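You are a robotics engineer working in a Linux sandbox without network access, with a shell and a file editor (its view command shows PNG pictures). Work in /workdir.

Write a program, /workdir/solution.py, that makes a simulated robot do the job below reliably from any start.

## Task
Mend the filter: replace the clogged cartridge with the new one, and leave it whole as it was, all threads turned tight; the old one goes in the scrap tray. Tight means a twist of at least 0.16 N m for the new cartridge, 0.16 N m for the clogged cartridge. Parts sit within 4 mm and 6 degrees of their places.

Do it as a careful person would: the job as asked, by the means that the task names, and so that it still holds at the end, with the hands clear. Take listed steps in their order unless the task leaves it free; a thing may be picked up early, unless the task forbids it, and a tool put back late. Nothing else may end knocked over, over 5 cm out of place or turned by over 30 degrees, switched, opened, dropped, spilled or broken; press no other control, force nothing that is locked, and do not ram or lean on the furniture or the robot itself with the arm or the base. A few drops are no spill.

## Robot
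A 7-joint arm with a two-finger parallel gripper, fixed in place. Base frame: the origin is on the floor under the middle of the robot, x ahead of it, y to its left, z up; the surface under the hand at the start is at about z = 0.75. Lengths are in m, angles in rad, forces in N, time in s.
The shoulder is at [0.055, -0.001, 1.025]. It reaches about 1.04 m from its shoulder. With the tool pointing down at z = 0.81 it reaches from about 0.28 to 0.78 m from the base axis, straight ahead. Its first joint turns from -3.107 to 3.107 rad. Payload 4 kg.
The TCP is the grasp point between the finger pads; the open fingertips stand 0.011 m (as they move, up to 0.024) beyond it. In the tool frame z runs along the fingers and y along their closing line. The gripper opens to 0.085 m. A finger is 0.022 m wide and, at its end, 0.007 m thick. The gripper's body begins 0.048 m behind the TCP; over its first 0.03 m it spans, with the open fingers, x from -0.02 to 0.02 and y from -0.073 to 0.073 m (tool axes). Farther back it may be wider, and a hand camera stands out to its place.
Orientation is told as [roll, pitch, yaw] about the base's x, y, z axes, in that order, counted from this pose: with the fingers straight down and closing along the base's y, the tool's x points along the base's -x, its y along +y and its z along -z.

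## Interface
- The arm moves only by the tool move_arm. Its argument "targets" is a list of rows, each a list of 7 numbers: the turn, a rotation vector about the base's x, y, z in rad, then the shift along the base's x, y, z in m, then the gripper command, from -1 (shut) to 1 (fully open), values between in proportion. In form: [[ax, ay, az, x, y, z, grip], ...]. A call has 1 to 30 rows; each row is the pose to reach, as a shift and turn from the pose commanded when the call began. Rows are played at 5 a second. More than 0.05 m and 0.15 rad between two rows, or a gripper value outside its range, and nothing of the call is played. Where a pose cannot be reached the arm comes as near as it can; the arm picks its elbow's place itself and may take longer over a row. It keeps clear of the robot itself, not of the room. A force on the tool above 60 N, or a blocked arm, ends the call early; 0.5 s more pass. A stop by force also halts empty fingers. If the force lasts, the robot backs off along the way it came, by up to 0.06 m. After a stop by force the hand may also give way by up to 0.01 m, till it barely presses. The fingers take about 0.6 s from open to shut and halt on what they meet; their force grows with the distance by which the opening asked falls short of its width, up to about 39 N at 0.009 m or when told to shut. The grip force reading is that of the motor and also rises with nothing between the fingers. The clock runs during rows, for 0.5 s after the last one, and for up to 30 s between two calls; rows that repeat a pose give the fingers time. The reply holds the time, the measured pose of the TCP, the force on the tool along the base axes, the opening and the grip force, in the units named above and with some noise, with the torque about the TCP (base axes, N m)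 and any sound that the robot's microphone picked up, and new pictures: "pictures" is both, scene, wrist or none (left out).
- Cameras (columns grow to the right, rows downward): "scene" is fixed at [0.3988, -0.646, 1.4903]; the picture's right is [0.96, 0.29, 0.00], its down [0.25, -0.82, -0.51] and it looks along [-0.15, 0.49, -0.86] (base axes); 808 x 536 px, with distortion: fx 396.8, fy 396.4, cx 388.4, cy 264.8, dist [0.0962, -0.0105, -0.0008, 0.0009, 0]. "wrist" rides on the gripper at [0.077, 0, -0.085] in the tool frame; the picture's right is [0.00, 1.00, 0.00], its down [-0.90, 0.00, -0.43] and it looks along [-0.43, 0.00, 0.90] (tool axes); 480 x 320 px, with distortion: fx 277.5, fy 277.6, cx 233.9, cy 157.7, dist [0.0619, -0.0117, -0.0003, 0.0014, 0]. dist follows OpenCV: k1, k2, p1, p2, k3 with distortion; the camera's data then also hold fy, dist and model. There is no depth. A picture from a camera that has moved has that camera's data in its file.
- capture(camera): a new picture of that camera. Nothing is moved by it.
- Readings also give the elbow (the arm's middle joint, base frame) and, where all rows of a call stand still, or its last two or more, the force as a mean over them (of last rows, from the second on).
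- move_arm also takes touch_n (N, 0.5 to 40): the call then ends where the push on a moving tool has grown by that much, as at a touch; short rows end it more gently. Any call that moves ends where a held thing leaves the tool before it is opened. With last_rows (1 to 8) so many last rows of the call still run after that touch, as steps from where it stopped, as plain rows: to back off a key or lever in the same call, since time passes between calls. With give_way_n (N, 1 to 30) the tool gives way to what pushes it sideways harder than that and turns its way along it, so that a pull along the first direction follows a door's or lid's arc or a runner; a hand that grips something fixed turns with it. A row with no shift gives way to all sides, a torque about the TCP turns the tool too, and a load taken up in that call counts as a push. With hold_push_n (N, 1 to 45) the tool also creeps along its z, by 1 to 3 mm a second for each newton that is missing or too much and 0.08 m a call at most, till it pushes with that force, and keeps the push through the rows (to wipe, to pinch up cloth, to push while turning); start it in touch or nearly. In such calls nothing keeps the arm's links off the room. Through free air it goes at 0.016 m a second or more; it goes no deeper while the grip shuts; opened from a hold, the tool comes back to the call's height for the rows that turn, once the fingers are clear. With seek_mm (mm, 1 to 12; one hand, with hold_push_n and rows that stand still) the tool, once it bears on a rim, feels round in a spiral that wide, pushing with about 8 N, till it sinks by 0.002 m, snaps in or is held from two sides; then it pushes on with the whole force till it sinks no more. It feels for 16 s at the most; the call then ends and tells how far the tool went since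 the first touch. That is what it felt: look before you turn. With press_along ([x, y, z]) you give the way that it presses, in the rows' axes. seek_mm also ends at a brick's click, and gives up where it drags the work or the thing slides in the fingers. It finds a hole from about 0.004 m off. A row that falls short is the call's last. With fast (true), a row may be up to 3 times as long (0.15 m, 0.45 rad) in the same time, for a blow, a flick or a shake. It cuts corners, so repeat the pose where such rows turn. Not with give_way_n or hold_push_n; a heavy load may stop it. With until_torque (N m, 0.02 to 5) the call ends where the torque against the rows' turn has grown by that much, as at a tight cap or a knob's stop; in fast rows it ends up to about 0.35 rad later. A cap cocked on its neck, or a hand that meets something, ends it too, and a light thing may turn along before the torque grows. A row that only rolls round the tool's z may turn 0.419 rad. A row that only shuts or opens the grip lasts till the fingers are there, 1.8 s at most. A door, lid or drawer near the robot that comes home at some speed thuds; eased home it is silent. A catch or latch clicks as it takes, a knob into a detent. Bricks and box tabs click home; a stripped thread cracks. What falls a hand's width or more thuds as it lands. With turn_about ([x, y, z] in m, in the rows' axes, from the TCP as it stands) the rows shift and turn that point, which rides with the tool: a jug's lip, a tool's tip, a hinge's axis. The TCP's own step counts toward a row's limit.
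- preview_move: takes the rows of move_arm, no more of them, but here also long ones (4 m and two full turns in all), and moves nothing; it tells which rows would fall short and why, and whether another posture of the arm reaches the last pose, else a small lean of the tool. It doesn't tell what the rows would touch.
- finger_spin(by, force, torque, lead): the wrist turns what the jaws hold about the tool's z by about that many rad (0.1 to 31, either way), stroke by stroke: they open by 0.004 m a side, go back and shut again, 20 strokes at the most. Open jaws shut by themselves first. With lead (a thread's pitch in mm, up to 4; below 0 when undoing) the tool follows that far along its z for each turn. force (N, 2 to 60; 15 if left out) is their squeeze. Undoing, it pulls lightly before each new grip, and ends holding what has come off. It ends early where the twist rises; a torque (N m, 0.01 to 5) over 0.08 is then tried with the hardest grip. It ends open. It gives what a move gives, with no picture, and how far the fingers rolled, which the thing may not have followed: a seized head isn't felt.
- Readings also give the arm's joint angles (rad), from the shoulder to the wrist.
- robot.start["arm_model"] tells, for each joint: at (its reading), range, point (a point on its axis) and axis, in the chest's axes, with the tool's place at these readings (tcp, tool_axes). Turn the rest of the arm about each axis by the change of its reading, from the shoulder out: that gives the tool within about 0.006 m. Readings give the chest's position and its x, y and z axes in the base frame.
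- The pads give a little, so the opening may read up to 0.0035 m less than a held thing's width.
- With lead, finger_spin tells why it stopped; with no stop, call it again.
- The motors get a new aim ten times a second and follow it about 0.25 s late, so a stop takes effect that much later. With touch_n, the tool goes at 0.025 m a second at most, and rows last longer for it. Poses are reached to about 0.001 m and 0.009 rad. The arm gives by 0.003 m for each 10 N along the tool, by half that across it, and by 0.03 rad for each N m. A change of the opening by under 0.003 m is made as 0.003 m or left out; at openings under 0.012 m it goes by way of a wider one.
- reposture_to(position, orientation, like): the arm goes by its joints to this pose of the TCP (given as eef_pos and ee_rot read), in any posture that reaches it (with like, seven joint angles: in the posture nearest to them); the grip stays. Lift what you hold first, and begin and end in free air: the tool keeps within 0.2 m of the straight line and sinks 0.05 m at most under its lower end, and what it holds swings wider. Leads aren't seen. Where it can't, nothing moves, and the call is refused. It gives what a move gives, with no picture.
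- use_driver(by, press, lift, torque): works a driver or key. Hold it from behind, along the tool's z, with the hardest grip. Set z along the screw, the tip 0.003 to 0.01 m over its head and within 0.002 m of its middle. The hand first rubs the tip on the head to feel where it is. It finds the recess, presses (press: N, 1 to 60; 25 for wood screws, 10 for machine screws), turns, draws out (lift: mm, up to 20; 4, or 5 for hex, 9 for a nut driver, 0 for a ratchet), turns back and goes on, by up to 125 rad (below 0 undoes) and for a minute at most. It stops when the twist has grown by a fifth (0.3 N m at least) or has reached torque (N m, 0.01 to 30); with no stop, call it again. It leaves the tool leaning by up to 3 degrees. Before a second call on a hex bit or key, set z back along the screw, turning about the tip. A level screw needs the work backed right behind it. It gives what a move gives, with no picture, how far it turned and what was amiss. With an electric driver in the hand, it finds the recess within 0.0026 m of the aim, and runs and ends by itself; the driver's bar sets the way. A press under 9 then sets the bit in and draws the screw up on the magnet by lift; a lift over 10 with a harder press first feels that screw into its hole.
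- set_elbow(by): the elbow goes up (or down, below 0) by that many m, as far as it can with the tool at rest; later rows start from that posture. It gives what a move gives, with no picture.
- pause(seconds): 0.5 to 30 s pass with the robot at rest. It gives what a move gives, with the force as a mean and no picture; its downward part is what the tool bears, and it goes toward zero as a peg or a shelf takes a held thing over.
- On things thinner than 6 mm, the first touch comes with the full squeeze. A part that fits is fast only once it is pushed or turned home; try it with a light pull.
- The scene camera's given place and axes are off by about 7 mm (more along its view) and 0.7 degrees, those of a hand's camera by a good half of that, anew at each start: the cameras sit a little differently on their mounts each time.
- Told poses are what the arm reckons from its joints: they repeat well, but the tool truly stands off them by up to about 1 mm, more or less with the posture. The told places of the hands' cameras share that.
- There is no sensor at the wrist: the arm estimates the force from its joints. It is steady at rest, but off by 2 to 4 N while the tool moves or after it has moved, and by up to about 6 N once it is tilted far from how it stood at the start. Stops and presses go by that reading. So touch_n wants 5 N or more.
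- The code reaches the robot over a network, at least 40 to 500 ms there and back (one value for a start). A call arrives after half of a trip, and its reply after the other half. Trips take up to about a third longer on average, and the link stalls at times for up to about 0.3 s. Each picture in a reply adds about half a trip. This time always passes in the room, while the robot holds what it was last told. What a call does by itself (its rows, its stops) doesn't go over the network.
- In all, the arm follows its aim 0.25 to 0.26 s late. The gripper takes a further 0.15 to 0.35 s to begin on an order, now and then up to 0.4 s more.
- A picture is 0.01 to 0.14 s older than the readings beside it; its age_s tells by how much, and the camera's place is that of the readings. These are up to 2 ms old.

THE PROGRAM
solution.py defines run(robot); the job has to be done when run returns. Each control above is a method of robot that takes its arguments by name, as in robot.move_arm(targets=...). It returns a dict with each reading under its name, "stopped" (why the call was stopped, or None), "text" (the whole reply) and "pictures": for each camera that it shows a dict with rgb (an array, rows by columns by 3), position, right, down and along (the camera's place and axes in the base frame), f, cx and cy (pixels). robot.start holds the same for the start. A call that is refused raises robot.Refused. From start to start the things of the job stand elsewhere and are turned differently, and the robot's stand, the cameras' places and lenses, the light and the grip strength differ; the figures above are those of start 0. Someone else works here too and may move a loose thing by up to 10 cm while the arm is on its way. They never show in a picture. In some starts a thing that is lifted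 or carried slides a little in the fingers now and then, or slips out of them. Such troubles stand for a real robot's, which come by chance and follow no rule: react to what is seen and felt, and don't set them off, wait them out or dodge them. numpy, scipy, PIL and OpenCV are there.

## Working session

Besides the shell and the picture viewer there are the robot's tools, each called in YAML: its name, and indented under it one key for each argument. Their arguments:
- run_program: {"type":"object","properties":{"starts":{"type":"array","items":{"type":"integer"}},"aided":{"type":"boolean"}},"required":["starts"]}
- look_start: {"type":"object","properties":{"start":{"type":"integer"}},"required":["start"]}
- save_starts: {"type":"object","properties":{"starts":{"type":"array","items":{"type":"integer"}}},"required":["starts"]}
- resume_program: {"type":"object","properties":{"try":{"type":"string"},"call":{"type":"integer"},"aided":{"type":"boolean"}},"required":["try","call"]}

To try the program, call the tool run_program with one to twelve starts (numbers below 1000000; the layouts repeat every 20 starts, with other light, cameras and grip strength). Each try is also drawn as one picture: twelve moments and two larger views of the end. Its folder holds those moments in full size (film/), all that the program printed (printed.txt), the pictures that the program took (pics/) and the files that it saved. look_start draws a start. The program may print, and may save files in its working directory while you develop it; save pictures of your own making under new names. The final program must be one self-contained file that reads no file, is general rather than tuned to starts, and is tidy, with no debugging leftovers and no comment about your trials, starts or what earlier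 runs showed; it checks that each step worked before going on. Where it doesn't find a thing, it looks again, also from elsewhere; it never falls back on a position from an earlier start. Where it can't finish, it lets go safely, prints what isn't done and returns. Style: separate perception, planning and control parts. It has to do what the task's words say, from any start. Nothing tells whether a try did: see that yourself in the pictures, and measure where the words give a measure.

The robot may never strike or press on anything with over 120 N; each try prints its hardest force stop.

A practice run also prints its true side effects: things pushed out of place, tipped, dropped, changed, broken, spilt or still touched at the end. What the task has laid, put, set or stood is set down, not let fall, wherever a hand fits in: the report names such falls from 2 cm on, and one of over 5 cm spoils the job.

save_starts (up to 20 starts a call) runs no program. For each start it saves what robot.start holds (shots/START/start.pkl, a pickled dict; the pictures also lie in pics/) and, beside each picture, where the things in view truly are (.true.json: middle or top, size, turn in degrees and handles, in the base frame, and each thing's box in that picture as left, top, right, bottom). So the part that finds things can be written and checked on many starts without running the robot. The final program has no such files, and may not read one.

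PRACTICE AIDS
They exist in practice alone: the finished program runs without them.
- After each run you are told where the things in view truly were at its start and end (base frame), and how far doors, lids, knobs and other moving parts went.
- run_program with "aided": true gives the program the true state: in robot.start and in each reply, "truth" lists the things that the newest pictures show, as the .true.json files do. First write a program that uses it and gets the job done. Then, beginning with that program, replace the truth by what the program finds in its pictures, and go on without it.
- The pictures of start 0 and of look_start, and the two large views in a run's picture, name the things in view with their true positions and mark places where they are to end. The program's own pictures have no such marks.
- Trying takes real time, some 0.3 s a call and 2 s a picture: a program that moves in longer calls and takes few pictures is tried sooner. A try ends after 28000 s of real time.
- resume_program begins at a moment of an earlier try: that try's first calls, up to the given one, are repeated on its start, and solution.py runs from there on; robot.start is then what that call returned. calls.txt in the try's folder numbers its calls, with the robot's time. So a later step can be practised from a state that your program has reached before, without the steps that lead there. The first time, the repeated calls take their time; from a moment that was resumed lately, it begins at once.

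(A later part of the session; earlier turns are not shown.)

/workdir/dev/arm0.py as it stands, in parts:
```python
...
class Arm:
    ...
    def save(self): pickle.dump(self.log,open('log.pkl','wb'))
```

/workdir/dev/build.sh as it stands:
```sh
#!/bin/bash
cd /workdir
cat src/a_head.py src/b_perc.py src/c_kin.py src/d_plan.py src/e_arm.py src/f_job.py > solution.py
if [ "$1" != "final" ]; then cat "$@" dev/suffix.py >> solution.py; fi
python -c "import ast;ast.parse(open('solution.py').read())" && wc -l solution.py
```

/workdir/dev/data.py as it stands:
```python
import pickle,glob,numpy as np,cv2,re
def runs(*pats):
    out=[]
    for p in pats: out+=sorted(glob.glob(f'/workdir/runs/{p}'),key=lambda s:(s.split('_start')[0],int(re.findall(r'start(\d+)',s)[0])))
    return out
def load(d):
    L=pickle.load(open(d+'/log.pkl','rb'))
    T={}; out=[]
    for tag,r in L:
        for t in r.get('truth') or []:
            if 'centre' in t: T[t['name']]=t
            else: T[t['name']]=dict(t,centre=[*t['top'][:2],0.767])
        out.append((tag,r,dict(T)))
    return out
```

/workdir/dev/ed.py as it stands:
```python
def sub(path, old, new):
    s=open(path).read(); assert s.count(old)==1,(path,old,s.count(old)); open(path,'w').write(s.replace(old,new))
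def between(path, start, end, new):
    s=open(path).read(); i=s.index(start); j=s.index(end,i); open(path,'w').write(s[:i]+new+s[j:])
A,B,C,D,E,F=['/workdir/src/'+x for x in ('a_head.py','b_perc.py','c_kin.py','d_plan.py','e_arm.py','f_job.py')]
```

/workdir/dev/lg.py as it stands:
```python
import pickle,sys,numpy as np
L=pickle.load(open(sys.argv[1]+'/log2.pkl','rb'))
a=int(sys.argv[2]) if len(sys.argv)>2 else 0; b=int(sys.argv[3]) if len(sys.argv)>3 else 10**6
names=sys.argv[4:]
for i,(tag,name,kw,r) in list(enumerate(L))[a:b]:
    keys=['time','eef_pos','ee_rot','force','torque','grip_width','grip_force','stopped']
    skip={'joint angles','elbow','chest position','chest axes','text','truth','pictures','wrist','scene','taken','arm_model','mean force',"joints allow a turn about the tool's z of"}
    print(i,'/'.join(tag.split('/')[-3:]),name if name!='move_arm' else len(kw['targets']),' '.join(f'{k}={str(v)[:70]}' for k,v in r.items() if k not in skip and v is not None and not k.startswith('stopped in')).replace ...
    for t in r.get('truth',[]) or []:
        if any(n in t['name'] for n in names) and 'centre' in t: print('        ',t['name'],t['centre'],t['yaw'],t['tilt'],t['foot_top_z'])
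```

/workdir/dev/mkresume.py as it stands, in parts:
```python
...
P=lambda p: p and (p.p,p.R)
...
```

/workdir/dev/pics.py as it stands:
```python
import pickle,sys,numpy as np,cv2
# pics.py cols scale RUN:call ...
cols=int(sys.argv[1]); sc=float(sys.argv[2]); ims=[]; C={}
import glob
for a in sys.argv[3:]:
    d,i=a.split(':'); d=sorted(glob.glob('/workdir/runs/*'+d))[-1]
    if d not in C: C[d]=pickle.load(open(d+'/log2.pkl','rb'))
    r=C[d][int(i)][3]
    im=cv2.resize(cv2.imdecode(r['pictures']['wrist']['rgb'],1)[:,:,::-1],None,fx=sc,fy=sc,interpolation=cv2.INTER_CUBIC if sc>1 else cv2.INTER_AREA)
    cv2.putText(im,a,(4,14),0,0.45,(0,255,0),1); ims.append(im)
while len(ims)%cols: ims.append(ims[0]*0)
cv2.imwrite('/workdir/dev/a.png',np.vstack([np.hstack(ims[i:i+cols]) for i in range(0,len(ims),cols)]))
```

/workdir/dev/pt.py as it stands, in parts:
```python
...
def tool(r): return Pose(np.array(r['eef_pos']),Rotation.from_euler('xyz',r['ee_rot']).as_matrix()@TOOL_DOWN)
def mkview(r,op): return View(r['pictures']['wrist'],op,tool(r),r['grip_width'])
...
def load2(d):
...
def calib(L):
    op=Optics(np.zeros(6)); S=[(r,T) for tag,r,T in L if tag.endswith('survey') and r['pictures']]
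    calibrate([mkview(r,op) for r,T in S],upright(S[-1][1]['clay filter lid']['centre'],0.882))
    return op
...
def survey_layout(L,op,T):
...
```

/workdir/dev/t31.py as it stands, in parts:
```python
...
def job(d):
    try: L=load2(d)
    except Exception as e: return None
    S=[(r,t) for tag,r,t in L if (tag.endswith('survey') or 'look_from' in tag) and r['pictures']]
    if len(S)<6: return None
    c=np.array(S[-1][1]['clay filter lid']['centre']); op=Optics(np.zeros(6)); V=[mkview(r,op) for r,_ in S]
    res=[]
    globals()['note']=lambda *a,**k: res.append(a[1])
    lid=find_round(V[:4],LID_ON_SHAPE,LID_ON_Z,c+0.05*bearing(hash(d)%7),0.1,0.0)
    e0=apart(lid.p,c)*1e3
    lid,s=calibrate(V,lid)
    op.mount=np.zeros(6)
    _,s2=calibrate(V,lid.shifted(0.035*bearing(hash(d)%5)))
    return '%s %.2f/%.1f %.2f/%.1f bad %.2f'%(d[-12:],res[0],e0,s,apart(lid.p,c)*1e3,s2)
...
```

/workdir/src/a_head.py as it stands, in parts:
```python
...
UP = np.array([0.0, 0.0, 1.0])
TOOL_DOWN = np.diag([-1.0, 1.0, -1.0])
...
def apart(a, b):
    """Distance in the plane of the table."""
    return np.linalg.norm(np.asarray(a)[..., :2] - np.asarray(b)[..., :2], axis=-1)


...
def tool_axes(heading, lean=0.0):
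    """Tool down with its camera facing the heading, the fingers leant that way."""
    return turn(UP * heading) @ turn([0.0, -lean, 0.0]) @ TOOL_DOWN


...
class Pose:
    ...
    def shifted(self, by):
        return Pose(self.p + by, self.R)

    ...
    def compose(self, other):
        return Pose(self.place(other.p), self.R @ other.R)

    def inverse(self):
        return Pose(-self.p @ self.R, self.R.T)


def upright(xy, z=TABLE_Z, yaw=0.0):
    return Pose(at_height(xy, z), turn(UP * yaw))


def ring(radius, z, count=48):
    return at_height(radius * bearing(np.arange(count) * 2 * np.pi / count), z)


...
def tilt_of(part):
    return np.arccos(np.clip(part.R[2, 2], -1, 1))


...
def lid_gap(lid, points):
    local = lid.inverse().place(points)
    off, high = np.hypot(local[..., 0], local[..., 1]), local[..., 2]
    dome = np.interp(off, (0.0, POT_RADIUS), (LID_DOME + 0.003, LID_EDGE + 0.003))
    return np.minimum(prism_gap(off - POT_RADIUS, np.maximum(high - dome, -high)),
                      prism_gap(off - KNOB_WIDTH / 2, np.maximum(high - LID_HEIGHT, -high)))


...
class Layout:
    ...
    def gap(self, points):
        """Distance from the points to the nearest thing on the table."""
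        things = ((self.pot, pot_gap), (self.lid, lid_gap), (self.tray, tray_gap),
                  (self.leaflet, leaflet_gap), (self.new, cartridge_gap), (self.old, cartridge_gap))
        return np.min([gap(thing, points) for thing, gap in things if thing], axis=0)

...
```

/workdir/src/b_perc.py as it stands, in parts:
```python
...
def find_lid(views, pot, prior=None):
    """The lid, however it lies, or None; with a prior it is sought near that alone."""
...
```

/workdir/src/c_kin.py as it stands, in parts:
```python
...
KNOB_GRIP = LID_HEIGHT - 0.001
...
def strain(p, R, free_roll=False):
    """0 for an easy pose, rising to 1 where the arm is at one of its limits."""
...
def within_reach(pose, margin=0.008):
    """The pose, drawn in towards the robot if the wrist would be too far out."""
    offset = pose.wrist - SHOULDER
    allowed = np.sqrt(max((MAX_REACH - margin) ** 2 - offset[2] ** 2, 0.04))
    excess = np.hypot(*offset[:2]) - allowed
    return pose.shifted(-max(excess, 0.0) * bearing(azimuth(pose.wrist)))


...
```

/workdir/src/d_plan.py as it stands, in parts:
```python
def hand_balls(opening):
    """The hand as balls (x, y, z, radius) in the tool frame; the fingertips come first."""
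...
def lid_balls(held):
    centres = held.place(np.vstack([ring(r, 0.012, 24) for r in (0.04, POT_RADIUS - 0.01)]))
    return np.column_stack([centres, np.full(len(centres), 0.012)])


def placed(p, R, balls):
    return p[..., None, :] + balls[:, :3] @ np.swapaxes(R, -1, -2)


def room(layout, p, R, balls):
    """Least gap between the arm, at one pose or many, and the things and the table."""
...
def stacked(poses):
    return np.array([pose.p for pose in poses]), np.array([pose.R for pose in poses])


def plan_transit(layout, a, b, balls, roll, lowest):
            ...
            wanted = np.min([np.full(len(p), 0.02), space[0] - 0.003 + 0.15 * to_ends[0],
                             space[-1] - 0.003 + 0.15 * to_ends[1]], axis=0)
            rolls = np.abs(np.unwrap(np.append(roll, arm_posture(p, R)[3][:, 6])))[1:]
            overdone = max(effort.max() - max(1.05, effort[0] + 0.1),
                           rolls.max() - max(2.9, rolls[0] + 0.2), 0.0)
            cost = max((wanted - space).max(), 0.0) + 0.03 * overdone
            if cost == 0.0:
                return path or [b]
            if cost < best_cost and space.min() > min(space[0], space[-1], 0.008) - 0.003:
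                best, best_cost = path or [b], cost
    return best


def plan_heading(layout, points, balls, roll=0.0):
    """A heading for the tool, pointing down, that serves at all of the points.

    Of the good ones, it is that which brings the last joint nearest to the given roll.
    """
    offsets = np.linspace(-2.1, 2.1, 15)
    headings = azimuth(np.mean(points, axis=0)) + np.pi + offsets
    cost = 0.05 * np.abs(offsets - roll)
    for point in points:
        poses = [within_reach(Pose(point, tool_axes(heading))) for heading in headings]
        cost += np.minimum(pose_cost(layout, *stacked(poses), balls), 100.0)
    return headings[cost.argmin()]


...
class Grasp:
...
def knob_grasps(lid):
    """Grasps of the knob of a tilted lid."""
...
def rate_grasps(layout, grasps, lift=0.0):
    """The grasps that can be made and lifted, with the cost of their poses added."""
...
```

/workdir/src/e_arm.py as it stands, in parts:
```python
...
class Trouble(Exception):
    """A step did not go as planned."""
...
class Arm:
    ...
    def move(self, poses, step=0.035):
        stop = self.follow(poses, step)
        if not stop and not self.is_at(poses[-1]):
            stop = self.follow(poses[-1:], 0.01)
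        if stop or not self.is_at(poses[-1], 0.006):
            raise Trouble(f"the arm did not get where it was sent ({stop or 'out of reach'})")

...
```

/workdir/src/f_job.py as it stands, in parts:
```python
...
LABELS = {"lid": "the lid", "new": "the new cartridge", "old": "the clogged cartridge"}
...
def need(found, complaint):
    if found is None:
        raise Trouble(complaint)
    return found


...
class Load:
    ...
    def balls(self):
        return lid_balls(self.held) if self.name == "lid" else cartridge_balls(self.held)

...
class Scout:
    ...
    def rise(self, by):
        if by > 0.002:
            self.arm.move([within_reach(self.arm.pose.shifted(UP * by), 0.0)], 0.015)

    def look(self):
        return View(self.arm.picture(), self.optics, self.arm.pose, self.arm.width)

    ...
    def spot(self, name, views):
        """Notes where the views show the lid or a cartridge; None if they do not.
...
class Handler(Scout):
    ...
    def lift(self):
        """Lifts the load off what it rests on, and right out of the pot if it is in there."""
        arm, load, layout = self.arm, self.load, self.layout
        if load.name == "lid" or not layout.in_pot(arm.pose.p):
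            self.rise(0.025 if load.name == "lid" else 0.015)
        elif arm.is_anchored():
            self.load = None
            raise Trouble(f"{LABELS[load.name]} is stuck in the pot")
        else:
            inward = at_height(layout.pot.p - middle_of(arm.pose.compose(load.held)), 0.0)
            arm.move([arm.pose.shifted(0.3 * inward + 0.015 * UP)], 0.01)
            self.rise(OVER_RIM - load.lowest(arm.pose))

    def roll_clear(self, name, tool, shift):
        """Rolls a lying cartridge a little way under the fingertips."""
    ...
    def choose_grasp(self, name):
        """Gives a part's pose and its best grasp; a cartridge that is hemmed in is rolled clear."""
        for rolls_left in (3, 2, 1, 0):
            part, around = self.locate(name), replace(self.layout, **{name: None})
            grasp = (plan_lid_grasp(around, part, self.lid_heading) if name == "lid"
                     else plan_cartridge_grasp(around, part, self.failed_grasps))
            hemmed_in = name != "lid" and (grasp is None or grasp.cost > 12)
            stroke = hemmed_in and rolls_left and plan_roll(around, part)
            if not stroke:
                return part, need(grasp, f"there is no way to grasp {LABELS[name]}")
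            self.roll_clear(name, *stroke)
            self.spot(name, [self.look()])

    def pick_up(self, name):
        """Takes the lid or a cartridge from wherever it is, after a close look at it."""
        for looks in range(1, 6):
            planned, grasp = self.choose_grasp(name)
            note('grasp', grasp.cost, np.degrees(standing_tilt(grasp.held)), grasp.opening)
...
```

```bash
cd /workdir; ls runs/033_start238; python dev/lg.py runs/033_start238 143 160 clogged | cut -c1-250;  python dev/lg.py runs/033_start238 177 183 clogged | cut -c1-250; grep -c "" runs/033_start238/calls.txt; grep -l "slipped" runs/*/printed.txt | tr '\n' ' '
```

```text
calls.txt
film
film.png
log2.pkl
notes.txt
pics
printed.txt
solution.py
143 pick_up/take/feel_towards 13 time=444.8 p=[0.4187,-0.5391,0.8016] r=[0.293,0.299,2.927] f=[0.4,-1.1,1.4] t=[0.04,0.33,0.01] gwidth=0.0571 gf=0.1
         clogged cartridge [0.394, -0.536, 0.788] 23.0 92 [0.758, 0.817]
144 pick_up/take/set_opening 3 time=446.8 p=[0.4187,-0.5389,0.8018] r=[0.293,0.299,2.925] f=[0.2,-0.6,1.2] t=[0.01,0.33,-0.02] gwidth=0.0535 gf=43.1
         clogged cartridge [0.394, -0.536, 0.788] 27.0 92 [0.758, 0.817]
145 pick_up/lift/is_anchored 9 time=449.2 p=[0.419,-0.5396,0.8133] r=[0.293,0.301,2.925] f=[-0.8,-0.4,-2.4] t=[-0.05,-0.02,0.07] gwidth=0.054 gf=42.9
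         clogged cartridge [0.394, -0.537, 0.798] 12.0 93 [0.768, 0.829]
146 pick_up/lift/move 4 time=450.6 p=[0.4226,-0.5291,0.8285] r=[0.293,0.301,2.925] f=[0.1,-0.9,-1.9] t=[0.12,0.12,0.1] gwidth=0.054 gf=42.9
         clogged cartridge [0.398, -0.527, 0.813] 11.0 93 [0.783, 0.844]
147 lift/rise/move 11 time=453.3 p=[0.4226,-0.5293,0.9516] r=[0.293,0.301,2.925] f=[1.8,-1.3,-2.2] t=[0.16,0.39,-0.01] gwidth=0.054 gf=42.7
         clogged cartridge [0.398, -0.527, 0.937] 9.0 93 [0.906, 0.967]
148 hover/travel/move 25 time=458.9 p=[0.1939,-0.63,0.9299] r=[0.004,0.002,1.794] f=[-0.7,-0.1,-2.2] t=[-0.02,0.0,-0.06] gwidth=0.054 gf=42.6
         clogged cartridge [0.187, -0.602, 0.922] 49.0 77 [0.877, 0.967]
149 put_in_tray/check_load/look capture 
         clogged cartridge [0.187, -0.602, 0.922] 49.0 77 [0.877, 0.967]
150 lift/rise/move 4 time=460.6 p=[0.193,-0.6303,0.9446] r=[0.004,0.002,1.794] f=[-0.5,0.6,-2.1] t=[0.01,-0.02,0.01] gwidth=0.054 gf=42.3
         clogged cartridge [0.186, -0.602, 0.936] 49.0 77 [0.891, 0.982]
151 put_aside/check_load/look capture 
         clogged cartridge [0.186, -0.602, 0.936] 49.0 77 [0.891, 0.982]
152 set_down/travel/move 30 time=467.5 p=[0.5392,-0.4634,0.9588] r=[0.019,0.279,1.122] f=[0.6,1.0,-3.4] t=[-0.37,0.18,-0.02] gwidth=0.054 gf=42.3
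         clogged cartridge [0.55, -0.44, 0.943] -35.0 93 [0.906, 0.979]
153 set_down/travel/move 15 time=471.1 p=[0.5776,-0.4445,0.8239] r=[0.0,0.314,1.047] f=[-0.9,-0.7,-2.9] t=[0.06,0.09,0.18] gwidth=0.054 gf=43.0
         clogged cartridge [0.59, -0.422, 0.807] -46.0 96 [0.768, 0.846]
154 set_down/check_load/look capture 
         clogged cartridge [0.59, -0.422, 0.807] -46.0 96 [0.768, 0.846]
155 put_aside/set_down/move 3 time=472.5 p=[0.5768,-0.4452,0.8237] r=[0.0,0.314,1.047] f=[-0.7,-0.4,-2.3] t=[-0.07,0.12,0.01] gwidth=0.054 gf=42.6
         clogged cartridge [0.589, -0.423, 0.806] -46.0 96 [0.767, 0.845]
156 set_down/lower_onto/feel_towards 15 stopped=stopped in row 11: the f on the tool changed by as much as was ask time=475.3 p=[0.5773,-0.4459,0.79] r=[0.002,0.313,1.047] f=[-2.5,0.2,1.4] t=[-0.07,-0.1,0.02] gwidth=0.0535 gf=43.1
         clogged cartridge [0.589, -0.423, 0.776] -34.0 92 [0.74, 0.811]
157 set_down/lower_onto/set_opening 3 time=476.9 p=[0.5773,-0.4459,0.7901] r=[0.0,0.313,1.047] f=[-1.7,0.3,0.5] t=[-0.07,-0.13,0.0] gwidth=0.072 gf=0.1
         clogged cartridge [0.596, -0.427, 0.776] -73.0 92 [0.746, 0.805]
158 set_down/lower_onto/move 6 time=478.6 p=[0.5869,-0.43,0.8471] r=[0.0,0.313,1.047] f=[0.3,-0.8,-0.4] t=[0.14,0.02,-0.22] gwidth=0.072 gf=0.3
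         clogged cartridge [0.596, -0.427, 0.776] -73.0 92 [0.746, 0.805]
159 attempt/remove_old/set_opening 3 time=480.4 p=[0.5869,-0.43,0.8472] r=[0.0,0.313,1.047] f=[0.3,-0.9,-0.4] t=[0.15,0.03,-0.22] gwidth=0.0852 gf=0.1
         clogged cartridge [0.596, -0.427, 0.776] -73.0 92 [0.746, 0.805]
177 set_down/check_load/look capture 
         clogged cartridge [0.194, -0.635, 0.84] -22.0 1 [0.786, 0.894]
178 set_upright/set_down/move 3 time=527.8 p=[0.1897,-0.634,0.8352] r=[0.005,0.942,2.833] f=[0.3,-2.0,-0.9] t=[0.36,0.26,0.18] gwidth=0.0492 gf=43.3
         clogged cartridge [0.193, -0.634, 0.841] -22.0 1 [0.787, 0.895]
179 set_down/lower_onto/feel_towards 15 stopped=stopped in row 11: the f on the tool changed by as much as was ask time=530.6 p=[0.1905,-0.634,0.804] r=[0.004,0.941,2.833] f=[1.0,-1.8,0.9] t=[0.37,0.36,0.13] gwidth=0.0492 gf=41.7
         clogged cartridge [0.193, -0.635, 0.808] -25.0 1 [0.754, 0.862]
180 set_down/lower_onto/set_opening 3 time=532.3 p=[0.1905,-0.6339,0.8039] r=[0.003,0.941,2.831] f=[1.0,-2.1,0.7] t=[0.34,0.32,0.15] gwidth=0.072 gf=0.1
         clogged cartridge [0.194, -0.635, 0.807] -25.0 0 [0.754, 0.861]
181 set_down/lower_onto/move 6 time=534.1 p=[0.144,-0.619,0.8394] r=[0.004,0.941,2.833] f=[-1.2,-1.3,-1.1] t=[0.24,-0.11,0.3] gwidth=0.072 gf=0.1
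         clogged cartridge [0.194, -0.635, 0.807] -25.0 0 [0.754, 0.861]
182 hover/travel/move 12 time=537.1 p=[0.1946,-0.6331,0.93] r=[-0.004,0.0,2.382] f=[0.5,1.0,0.3] t=[-0.07,0.26,-0.19] gwidth=0.072 gf=0.1
         clogged cartridge [0.194, -0.635, 0.807] -25.0 0 [0.754, 0.861]
232
runs/028_start212/printed.txt runs/028_start219/printed.txt runs/029_start216/printed.txt runs/029_start229/printed.txt runs/033_start238/printed.txt runs/033_start239/printed.txt 
```

```bash
cd /workdir; echo "def run(robot):
    robot.pause(seconds=1)" > solution.py
```

```text
(no output)
```

resume_program:
  try: "033_start238"
  call: 110

```text
start 238: the program ran to its end; ended at 354 s after 1 calls; force stops 0; side effects: none; picture: runs/037_start238/film.png
truly, at the start (base frame, m): clay filter pot middle [0.41, -0.504, 0.82], turned -158.0 degrees; clay filter lid middle [0.41, -0.504, 0.908], turned -158.0 degrees; new cartridge middle [0.314, -0.759, 0.776], turned 9.0 degrees; scrap tray top [0.195, -0.635, 0.754], turned -150.0 degrees; scrap tray middle [0.195, -0.635, 0.767], turned -150.0 degrees
truly, at the end (base frame, m): clay filter pot middle [0.41, -0.504, 0.82], turned -158.0 degrees; cartridge washer middle [0.411, -0.503, 0.768], turned -156.0 degrees; clay filter lid middle [0.489, -0.294, 0.776], turned -161.0 degrees; new cartridge middle [0.25, -0.463, 0.803], turned -19.0 degrees; clogged cartridge middle [0.37, -0.508, 0.82], turned -125.0 degrees; scrap tray top [0.191, -0.633, 0.754], turned -150.0 degrees; scrap tray middle [0.191, -0.633, 0.767], turned -150.0 degrees; leaflet middle [0.619, -0.747, 0.883], turned -124.0 degrees
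```

resume_program:
  try: "033_start238"
  call: 138

```text
start 238: the program ran to its end; ended at 430 s after 1 calls; force stops 0; side effects: cf old was dropped, not set down; picture: runs/038_start238/film.png
truly, at the start (base frame, m): clay filter pot middle [0.41, -0.504, 0.82], turned -158.0 degrees; clay filter lid middle [0.41, -0.504, 0.908], turned -158.0 degrees; new cartridge middle [0.314, -0.759, 0.776], turned 9.0 degrees; scrap tray top [0.195, -0.635, 0.754], turned -150.0 degrees; scrap tray middle [0.195, -0.635, 0.767], turned -150.0 degrees
truly, at the end (base frame, m): clay filter pot middle [0.41, -0.504, 0.82], turned -158.0 degrees; cartridge washer middle [0.41, -0.504, 0.768], turned -157.0 degrees; clay filter lid middle [0.489, -0.294, 0.776], turned -161.0 degrees; new cartridge middle [0.25, -0.463, 0.803], turned -19.0 degrees; clogged cartridge middle [0.391, -0.476, 0.788], turned -62.0 degrees; scrap tray top [0.191, -0.633, 0.754], turned -150.0 degrees; scrap tray middle [0.191, -0.633, 0.767], turned -150.0 degrees; leaflet middle [0.619, -0.747, 0.883], turned -124.0 degrees
```

resume_program:
  try: "033_start240"
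  call: 100

```text
start 240: the program ran to its end; ended at 336 s after 1 calls; force stops 0; side effects: cf old was dropped, not set down; picture: runs/039_start240/film.png
truly, at the start (base frame, m): clay filter pot middle [0.302, -0.512, 0.82], turned -135.0 degrees; clay filter lid middle [0.302, -0.512, 0.908], turned -135.0 degrees; new cartridge middle [0.133, -0.656, 0.776], turned 54.0 degrees; scrap tray top [0.032, -0.588, 0.754], turned -134.0 degrees; scrap tray middle [0.032, -0.588, 0.767], turned -134.0 degrees
truly, at the end (base frame, m): clay filter pot middle [0.302, -0.512, 0.82], turned -135.0 degrees; cartridge washer middle [0.302, -0.512, 0.768], turned -135.0 degrees; clay filter lid middle [0.303, -0.281, 0.776], turned -135.0 degrees; new cartridge middle [0.141, -0.452, 0.803], turned 175.0 degrees; clogged cartridge middle [0.157, -0.552, 0.803], turned 168.0 degrees; scrap tray top [0.032, -0.588, 0.754], turned -134.0 degrees
```

```bash
cd /workdir; cat > dev/heard.py <<'E'
import pickle,glob,sys,numpy as np
for p in sys.argv[1:]:
  for d in sorted(glob.glob('/workdir/runs/%s*'%p)):
    try: L=pickle.load(open(d+'/log2.pkl','rb'))
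    except Exception: continue
    o=['%d:%s:%s:z%.2f'%(i,tag.split('/')[-2:],r.get('heard'),r['eef_pos'][2]) for i,(tag,name,kw,r) in enumerate(L) if r.get('heard') or 'left the tool' in (r.get('stopped') or '')]
    if o: print(d[-12:],*o)
E
python dev/heard.py 033; python dev/lg.py runs/033_start238 24 29 "new cart" | cut -c1-220; python dev/lg.py runs/033_start238 29 232 "new cart" | grep "new cart" | uniq
```

```text
033_start231 26:['travel', 'move']:crash:z0.81
033_start232 105:['travel', 'move']:thud:z1.00
033_start233 25:['travel', 'move']:thud:z0.99 26:['travel', 'move']:crash:z0.99
033_start235 91:['travel', 'move']:thud:z1.00
033_start236 69:['rise', 'move']:thud:z0.97
033_start237 92:['travel', 'move']:thud:z0.91
033_start238 91:['rise', 'move']:None:z0.96 120:['rise', 'move']:thud:z0.97
033_start239 122:['rise', 'move']:None:z0.92 248:['rise', 'move']:None:z0.83
033_start240 86:['travel', 'move']:thud:z1.01
24 put_aside/check_load/look capture 
         new cartridge [0.313, -0.761, 0.789] -44.0 92 [0.759, 0.819]
25 set_down/travel/move 20 time=50.8 p=[0.2868,-0.6641,0.907] r=[-0.447,0.019,0.183] f=[0.5,-0.6,1.3] t=[0.12,0.36,-0.05] gwidth=0.0689 gf=0.0
         new cartridge [0.429, -0.797, 0.776] -38.0 92 [0.738, 0.813]
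26 set_down/travel/move 3 time=52.0 p=[0.2868,-0.6641,0.907] r=[-0.447,0.019,0.183] f=[0.3,-0.9,1.2] t=[0.15,0.34,-0.03] gwidth=0.0689 gf=0.1
         new cartridge [0.429, -0.797, 0.776] -38.0 92 [0.738, 0.813]
27 recover/withdraw/set_opening 3 time=53.5 p=[0.2868,-0.6641,0.907] r=[-0.447,0.019,0.183] f=[0.3,-0.6,1.1] t=[0.11,0.34,-0.03] gwidth=0.0835 gf=0.0
         new cartridge [0.429, -0.797, 0.776] -38.0 92 [0.738, 0.813]
28 attempt/recover/withdraw 6 time=55.3 p=[0.283,-0.6425,0.9523] r=[-0.447,0.019,0.183] f=[0.2,0.2,0.8] t=[-0.07,0.2,0.0] gwidth=0.0835 gf=0.1
         new cartridge [0.429, -0.797, 0.776] -38.0 92 [0.738, 0.813]
         new cartridge [0.429, -0.797, 0.776] -38.0 92 [0.738, 0.813]
         new cartridge [0.432, -0.803, 0.776] -25.0 92 [0.737, 0.814]
         new cartridge [0.433, -0.803, 0.789] -24.0 92 [0.751, 0.828]
         new cartridge [0.336, -0.622, 0.975] -15.0 47 [0.916, 1.034]
         new cartridge [0.251, -0.463, 0.829] -18.0 8 [0.771, 0.888]
         new cartridge [0.249, -0.463, 0.834] -19.0 2 [0.779, 0.888]
         new cartridge [0.25, -0.463, 0.804] -19.0 1 [0.75, 0.858]
         new cartridge [0.25, -0.463, 0.803] -19.0 0 [0.75, 0.857]
         new cartridge [0.25, -0.464, 0.803] -19.0 0 [0.75, 0.857]
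         new cartridge [0.25, -0.464, 0.818] -19.0 0 [0.765, 0.872]
         new cartridge [0.327, -0.5, 0.968] 104.0 1 [0.914, 1.022]
         new cartridge [0.387, -0.529, 0.959] -159.0 0 [0.905, 1.013]
         new cartridge [0.387, -0.53, 0.959] -159.0 0 [0.905, 1.013]
         new cartridge [0.409, -0.504, 0.852] -159.0 0 [0.798, 0.905]
         new cartridge [0.409, -0.505, 0.85] -159.0 0 [0.796, 0.904]
         new cartridge [0.41, -0.504, 0.83] -159.0 0 [0.776, 0.883]
         new cartridge [0.41, -0.504, 0.829] 98.0 0 [0.776, 0.883]
         new cartridge [0.41, -0.504, 0.829] -5.0 0 [0.775, 0.882]
         new cartridge [0.41, -0.503, 0.825] -85.0 0 [0.772, 0.879]
         new cartridge [0.41, -0.504, 0.825] -162.0 0 [0.771, 0.878]
         new cartridge [0.411, -0.504, 0.825] -165.0 0 [0.771, 0.878]
```

```bash
cd /workdir; python -c "
from PIL import Image
im=Image.open('runs/033_start238/film.png'); print(im.size); im.resize((im.width*2//3,im.height*2//3)).save('dev/a.png')"
```

```text
(1280, 1000)
```

View /workdir/dev/a.png

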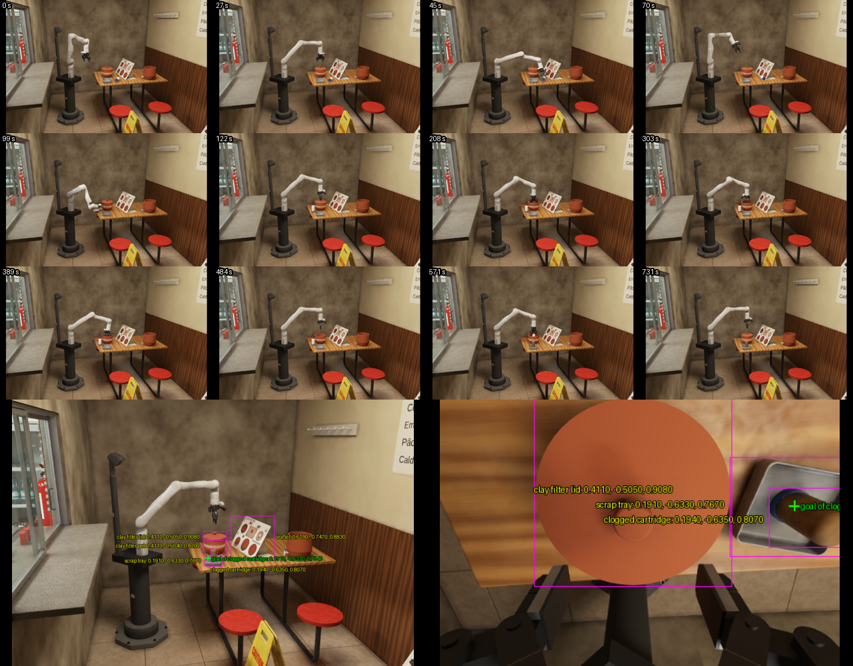

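```bash
cd /workdir; python dev/lg.py runs/033_start230 156 157 lid pot | cut -c1-200; grep "^15[0-9]" runs/033_start230/notes.txt | cut -c1-150; sed -n '/^20[5-9] /,$p' runs/033_start239/notes.txt | grep -v covered | cut -c1-130; python dev/pics.py 3 1 033_start230:150 033_start230:152 033_start230:154 033_start230:156 2>&1 | tail -1
```

```text
156 locate/look_around/look capture 
         clay filter pot [0.351, -0.305, 0.82] -169.0 0 [0.75, 0.89]
         clay filter lid [0.312, -0.438, 0.847] 174.0 70 [0.716, 0.978]
156 tray 0.958
156 covered [0.0,0.0,0.0,0.0,0.0,0.0,0.0,0.0]
156 covered [0.0,0.0,0.0,0.0,0.0,0.0,0.0,0.0]
156 covered [0.0,0.0,0.0,0.0,0.0,0.0,0.0,0.0]
156 lid 0.824 lid_err[7.0,24.8]
156 TROUBLE there is no way to grasp the lid
159 TROUBLE there is no way to grasp the lid
205 round 0.821 pot_err[-0.3,-0.5]
205 grasp 0 0 0.085
208 lid 0.97 1.05 1.09 lid_err[-0.5,-0.5]
210 take 0.000608
211 TROUBLE the fingers did not close on the lid
222 tray 0.896
222 lid 0.891 0.941 0.981 0.252 lid_err[-0.4,-0.3]
224 round 0.768 pot_err[-0.2,-0.5]
224 grasp 0 0 0.085
227 lid 0.99 1.07 1.12 lid_err[-0.2,-0.8]
229 take 0.000699
231 TROUBLE there is no clear way for the arm
233 held 1.12 1.1 1.05 1 [-0.5,-0.1,0.1] lid_err[-0.0,0.2]
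235 held 1.12 1.1 1.05 1 [-0.2,0.2,-0.3] lid_err[-0.3,0.1]
237 down -0.000652
241 round 0.8 pot_err[-0.3,-0.6]
241 grasp 0 0 0.085
244 lid 0.98 1.05 1.09 lid_err[-0.2,0.0]
246 take 0.00102
248 TROUBLE a part has slipped out of the fingers
259 tray 0.904
259 lid 0.959 1.03 1.07 lid_err[-0.1,0.2]
261 round 0.792 pot_err[-0.0,-0.5]
261 grasp 0 0 0.085
264 lid 0.98 1.05 1.09 lid_err[-0.3,-0.2]
266 take 0.000764
270 held 1.12 1.1 1.04 0.991 [-1.2,-0.3,0.4] lid_err[-0.3,-0.0]
272 down -0.000345
276 lid 0.942 1.02 1.06 lid_err[-0.5,-0.5]
276 final [0.6,-1.0,132.0]
```

View /workdir/dev/a.png

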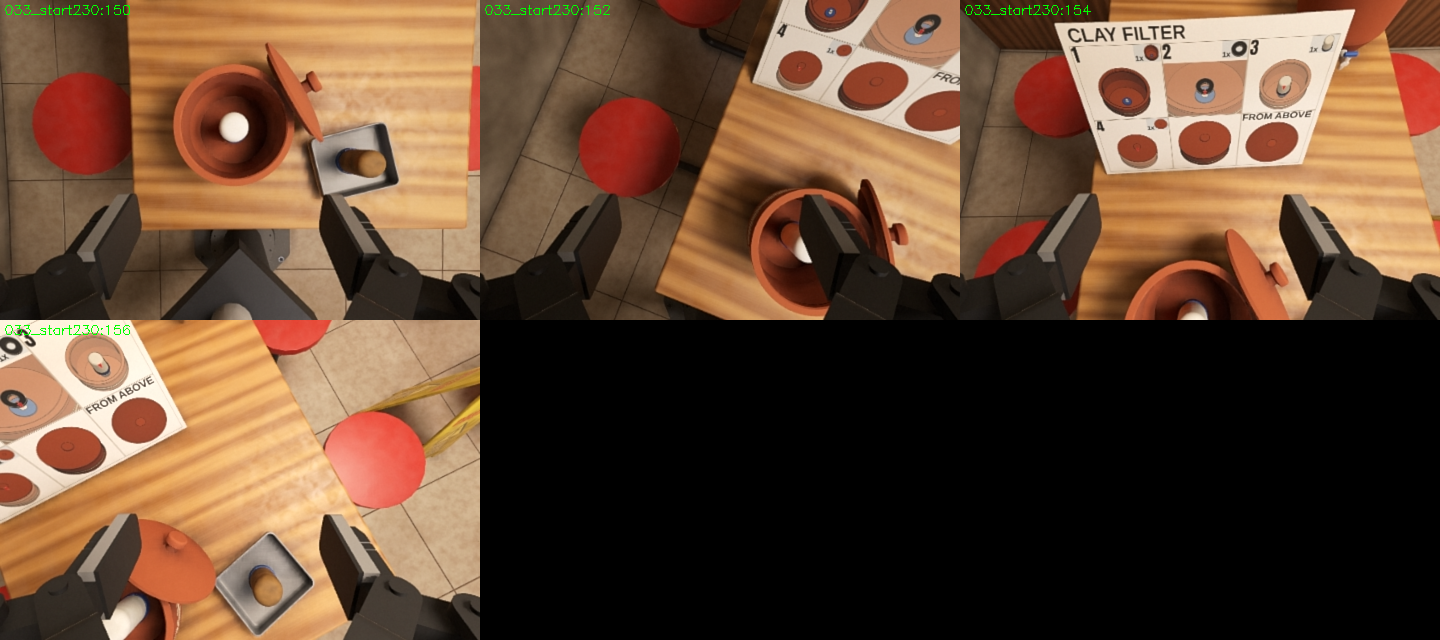

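```bash
cd /workdir; python dev/lg.py runs/033_start239 229 234 lid pot | cut -c1-200 | head -12; cat > dev/t33.py <<'E'
exec(open('/workdir/dev/pt.py').read())
L=load2('runs/033_start230'); op=calib(L); T=L[156][2]
lay=survey_layout(L,op,T); lay.old=upright(T['clogged cartridge']['centre'],0.754)
V=[mkview(L[i][1],op) for i in (150,152,154,156)]
lid=find_lid(V,lay.pot); print(lid.p*1e3,np.degrees(tilt_of(lid)))
def knob(pitches):
    grasps = []
    for heading, pitch in product(np.radians(np.arange(0, 360, 15)), np.radians(pitches)):
        in_lid = Pose(UP * (KNOB_GRIP + 0.005 * abs(pitch)), tool_axes(heading, pitch))
        grasps.append(Grasp(lid.compose(in_lid), 0.07, in_lid.inverse(), 2 * abs(pitch)))
    return grasps
for p in (0,12,25,-25,35,-35,45,-45):
    G=knob([p]); P,R=stacked([g.tool for g in G]); 
    s=np.max([strain(P+sh,R) for sh in (0.0,-0.05*R[...,2],0.05*UP)],0); r=room(lay,P,R,hand_balls(0.07)); own=(lid_gap(lid,placed(P,R,hand_balls(0.07)))-hand_balls(0.07)[:,3]).min(1)
    i=np.argsort(s)[:4]; print(p,np.round(s[i]*100),r[i]*1e3,own[i]*1e3,len(rate_grasps(lay,G,0.05)))
L=load2('runs/033_start239'); op=calib(L); T=L[230][2]
lay=survey_layout(L,op,T); lay.old=upright(T['clogged cartridge']['centre'],0.754); lay.lid=None
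a=tool(L[230][1]); held=Pose(np.array([0,0,KNOB_GRIP]),TOOL_DOWN); balls=np.vstack([hand_balls(0.036),lid_balls(held)])
print(a.p,room(lay,a.p,a.R,balls)*1e3,room(lay,a.p+0.04*UP,a.R,balls)*1e3,room(lay,a.p+0.08*UP,a.R,balls)*1e3, apart(a.p,lay.pot.p)*1e3)
E
python dev/t33.py
```

```text
229 pick_up/take/feel_towards 13 time=756.7 p=[0.3624,-0.2394,0.802] r=[0.0,-0.002,2.208] f=[0.8,0.0,2.9] t=[0.01,0.08,0.39] gwidth=0.0851 gf=0.1
         clay filter pot [0.309, -0.432, 0.82] -129.0 0 [0.75, 0.89]
         clay filter lid [0.362, -0.239, 0.776] -131.0 0 [0.75, 0.803]
230 pick_up/take/set_opening 3 time=759.0 p=[0.3623,-0.2395,0.8022] r=[0.004,0.003,2.215] f=[-0.6,-0.5,4.2] t=[-0.33,0.88,0.04] gwidth=0.0357 gf=31.5
         clay filter pot [0.309, -0.432, 0.82] -129.0 0 [0.75, 0.89]
         clay filter lid [0.362, -0.24, 0.776] -131.0 0 [0.75, 0.803]
231 lift/rise/move 4 time=760.5 p=[0.362,-0.2391,0.8269] r=[0.004,0.003,2.215] f=[0.8,0.4,-6.2] t=[-0.2,0.45,0.11] gwidth=0.0357 gf=30.8
         clay filter pot [0.309, -0.432, 0.82] -129.0 0 [0.75, 0.89]
         clay filter lid [0.362, -0.239, 0.801] -131.0 0 [0.775, 0.828]
232 lift/rise/move 4 time=764.4 p=[0.3625,-0.2395,0.8519] r=[0.004,0.003,2.215] f=[-0.5,1.7,-4.7] t=[-0.27,0.09,0.17] gwidth=0.0357 gf=30.8
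         clay filter pot [0.309, -0.432, 0.82] -129.0 0 [0.75, 0.89]
         clay filter lid [0.362, -0.24, 0.826] -131.0 0 [0.8, 0.853]
[ 319.  -413.3  838.3] 69.90032980103742
0 [327. 327. 327. 327.] [47.3 47.8 44.  40.2] [10.3 10.3 10.3 10.3] 0
12 [271. 272. 273. 277.] [37.  34.4 40.8 33.5] [9.5 9.5 9.5 9.5] 0
25 [120. 122. 135. 151.] [35.3 38.4 46.3 33.8] [9.4 9.4 9.4 9.4] 0
-25 [104. 107. 120. 132.] [38.4 42.5 35.3 46.3] [9.4 9.4 9.4 9.4] 0
35 [ 53.  63.  89. 102.] [36.8 24.2 51.7 40.3] [10.1 10.1 10.1 10.1] 3
-35 [ 0.  0. 11. 20.] [44.6 40.3 48.3 36.8] [10.1 10.1 10.1 10.1] 6
45 [ 0. 33. 43. 61.] [15.7 38.9 53.9  2.3] [11.4 11.4 11.4 11.4] 6
-45 [0. 0. 0. 0.] [47.1 54.1 50.8 42.7] [11.4 11.4 11.4 11.4] 8
[ 0.4 -0.2  0.8] 11.768625513093323 4.816343419146576 4.816343419146576 199.74268447179736
```

```bash
cd /workdir; python - <<'E'
exec(open('/workdir/dev/ed.py').read())
sub(D,'''    grasps = []
    for heading, pitch in product(np.radians(np.arange(0, 360, 15)), np.radians([-25, -12, 0, 12, 25])):
        in_lid = Pose(UP * (KNOB_GRIP + 0.005 * abs(pitch)), tool_axes(heading, pitch))
        grasps.append(Grasp(lid.compose(in_lid), 0.07, in_lid.inverse(), 2 * abs(pitch)))
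''','''    grasps = []
    for heading, pitch in np.radians(list(product(range(0, 360, 15), range(-48, 49, 12)))):
        in_lid = Pose(UP * (KNOB_GRIP - 0.004 * pitch ** 2), tool_axes(heading, pitch))
        grasps.append(Grasp(lid.compose(in_lid), 0.07, in_lid.inverse(), 5 * pitch ** 2))
''')
sub(D,'space.min() > min(space[0], space[-1], 0.008) - 0.003:','space.min() > min(space[0], space[-1], 0.004) - 0.003:')
sub(D,'''def plan_heading(''','''def plan_lift(layout, tool, balls, height):
    """The pose to lift a load to, drawn aside a little if it would rub on something."""
    shifts = np.vstack([np.zeros((1, 3)), ring(0.01, 0.0, 12), ring(0.02, 0.0, 12)])
    gaps = [layout.gap(placed(tool.p + shifts + UP * z, tool.R, balls)) - balls[:, 3]
            for z in (height, height + 0.04)]
    cost = 10 * np.maximum(0.01 - np.min(gaps, axis=(0, 2)), 0.0) + np.linalg.norm(shifts, axis=1)
    return within_reach(tool.shifted(shifts[cost.argmin()] + UP * height), 0.0)


def plan_heading(''')
sub(F,'''            self.rise(0.025 if load.name == "lid" else 0.015)
''','''            height = 0.025 if load.name == "lid" else 0.015
            arm.move([plan_lift(layout, arm.pose, load.balls, height)], 0.015)
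''')
sub(F,'''            if not stroke:
                return part, need(grasp, f"there is no way to grasp {LABELS[name]}")
            self.roll_clear(name, *stroke)
            self.spot(name, [self.look()])
''','''            if not stroke:
                break
            self.roll_clear(name, *stroke)
            self.spot(name, [self.look()])
        if grasp is None:
            setattr(self.layout, name, None)
            raise Trouble(f"there is no way to grasp {LABELS[name]}")
        return part, grasp
''')
E
cat >> dev/t33.py <<'E'
lid=upright([0.3,0.],0.8)
for g in knob_grasps(lid)[:9]:
    b=hand_balls(0.036); P=placed(g.tool.p,g.tool.R,b); print(np.round(g.cost,2), (P[:12,2].min()-0.8)*1e3, (g.tool.p[2]-0.8)*1e3)
E
python dev/t33.py | tail -9
sed -i "s/(tag.endswith('survey')/((tag.endswith('survey') or 'look_from' in tag)/; s/if tag.endswith('survey') and r/if (tag.endswith('survey') or 'look_from' in tag) and r/" dev/pt.py dev/mkresume.py; grep -n "survey'" dev/pt.py dev/mkresume.py
```

```text
3.51 25.619771388870838 49.19264585924565
1.97 25.33782674913998 50.42086329582573
0.88 25.801211900668196 51.298161464811365
0.22 27.02801682849365 51.824540366202875
0.0 28.987629554243945 52.00000000000004
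0.22 27.02801682849365 51.824540366202875
0.88 25.801211900668196 51.298161464811365
1.97 25.33782674913998 50.42086329582573
3.51 25.619771388870838 49.19264585924565
dev/pt.py:32:    op=Optics(np.zeros(6)); S=[(r,T) for tag,r,T in L if (tag.endswith('survey') or 'look_from' in tag) and r['pictures']]
dev/pt.py:39:    S=[(r,t) for tag,r,t in L if (tag.endswith('survey') or 'look_from' in tag) and r['pictures']]
dev/mkresume.py:1:# mkresume.py RUNDIR CALL FIRSTSTEP : dev suffix that restores the survey's state from a log
dev/mkresume.py:5:S=[(r,T) for tag,r,T in L if (tag.endswith('survey') or 'look_from' in tag) and r['pictures']]
```

```bash
cd /workdir; sed -i 's/UP \* (KNOB_GRIP - 0.004 \* pitch \*\* 2)/UP * KNOB_GRIP/' src/d_plan.py; python dev/mkresume.py runs/033_start230 146 close_filter && dev/build.sh dev/_res.py
```

```text
2049 solution.py
```

resume_program:
  try: "033_start230"
  call: 146
  aided: true

```text
start 230: the program ran to its end; ended at 622 s after 49 calls; force stops 0; side effects: none; picture: runs/040_start230/film.png
truly, at the start (base frame, m): clay filter pot middle [0.351, -0.305, 0.82], turned -169.0 degrees; clay filter lid middle [0.351, -0.305, 0.908], turned -169.0 degrees; new cartridge middle [0.246, -0.648, 0.776], turned 24.0 degrees; scrap tray top [0.134, -0.426, 0.754], turned -121.0 degrees; scrap tray middle [0.134, -0.426, 0.767], turned -121.0 degrees
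truly, at the end (base frame, m): clay filter pot middle [0.351, -0.305, 0.82], turned -169.0 degrees; clay filter lid middle [0.351, -0.304, 0.908], turned 119.0 degrees; clogged cartridge middle [0.135, -0.426, 0.807], turned 39.0 degrees; scrap tray middle [0.134, -0.426, 0.767], turned -121.0 degrees; leaflet middle [0.597, -0.583, 0.883], turned -132.0 degrees
Done.
```

```bash
cd /workdir; grep -v covered runs/040_start230/notes.txt | cut -c1-140
```

```text
12 tray 0.946
12 lid 0.823 lid_err[7.1,24.8]
12 grasp 1.97 36 0.07
15 lid 0.844 lid_err[7.8,24.8]
17 take 0.000538
20 held 0.278 1.03 1.05 1 [11.7,-19.4,-29.2] lid_err[16.6,8.1]
23 held 0.432 0.251 0.21 0.12 [48.9,14.8,12.8] lid_err[13.7,-4.6]
26 down 0.0118
29 elbow [-0.356, 1.271, 0.955, 0.857, -0.161, 1.48, -1.799] [-0.539, 1.157, 0.335, 0.846, 0.386, 1.506, -2.077] None
31 round 0.914 pot_err[0.9,1.2]
31 grasp 0 0 0.085
34 lid 1 1.08 1.12 lid_err[1.4,0.4]
34 grasp 0 0 0.085
37 lid 0.99 1.07 1.11 lid_err[1.2,0.5]
39 take 0.000154
43 held 1.11 1.09 1.03 0.991 [0.5,-0.4,-0.1] lid_err[1.0,0.7]
45 down -0.000353
49 lid 0.989 1.07 1.11 lid_err[1.1,0.6]
49 final [0.2,0.4,132.0]
```

```bash
cd /workdir; dev/build.sh /dev/null
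```

```text
2033 solution.py
```

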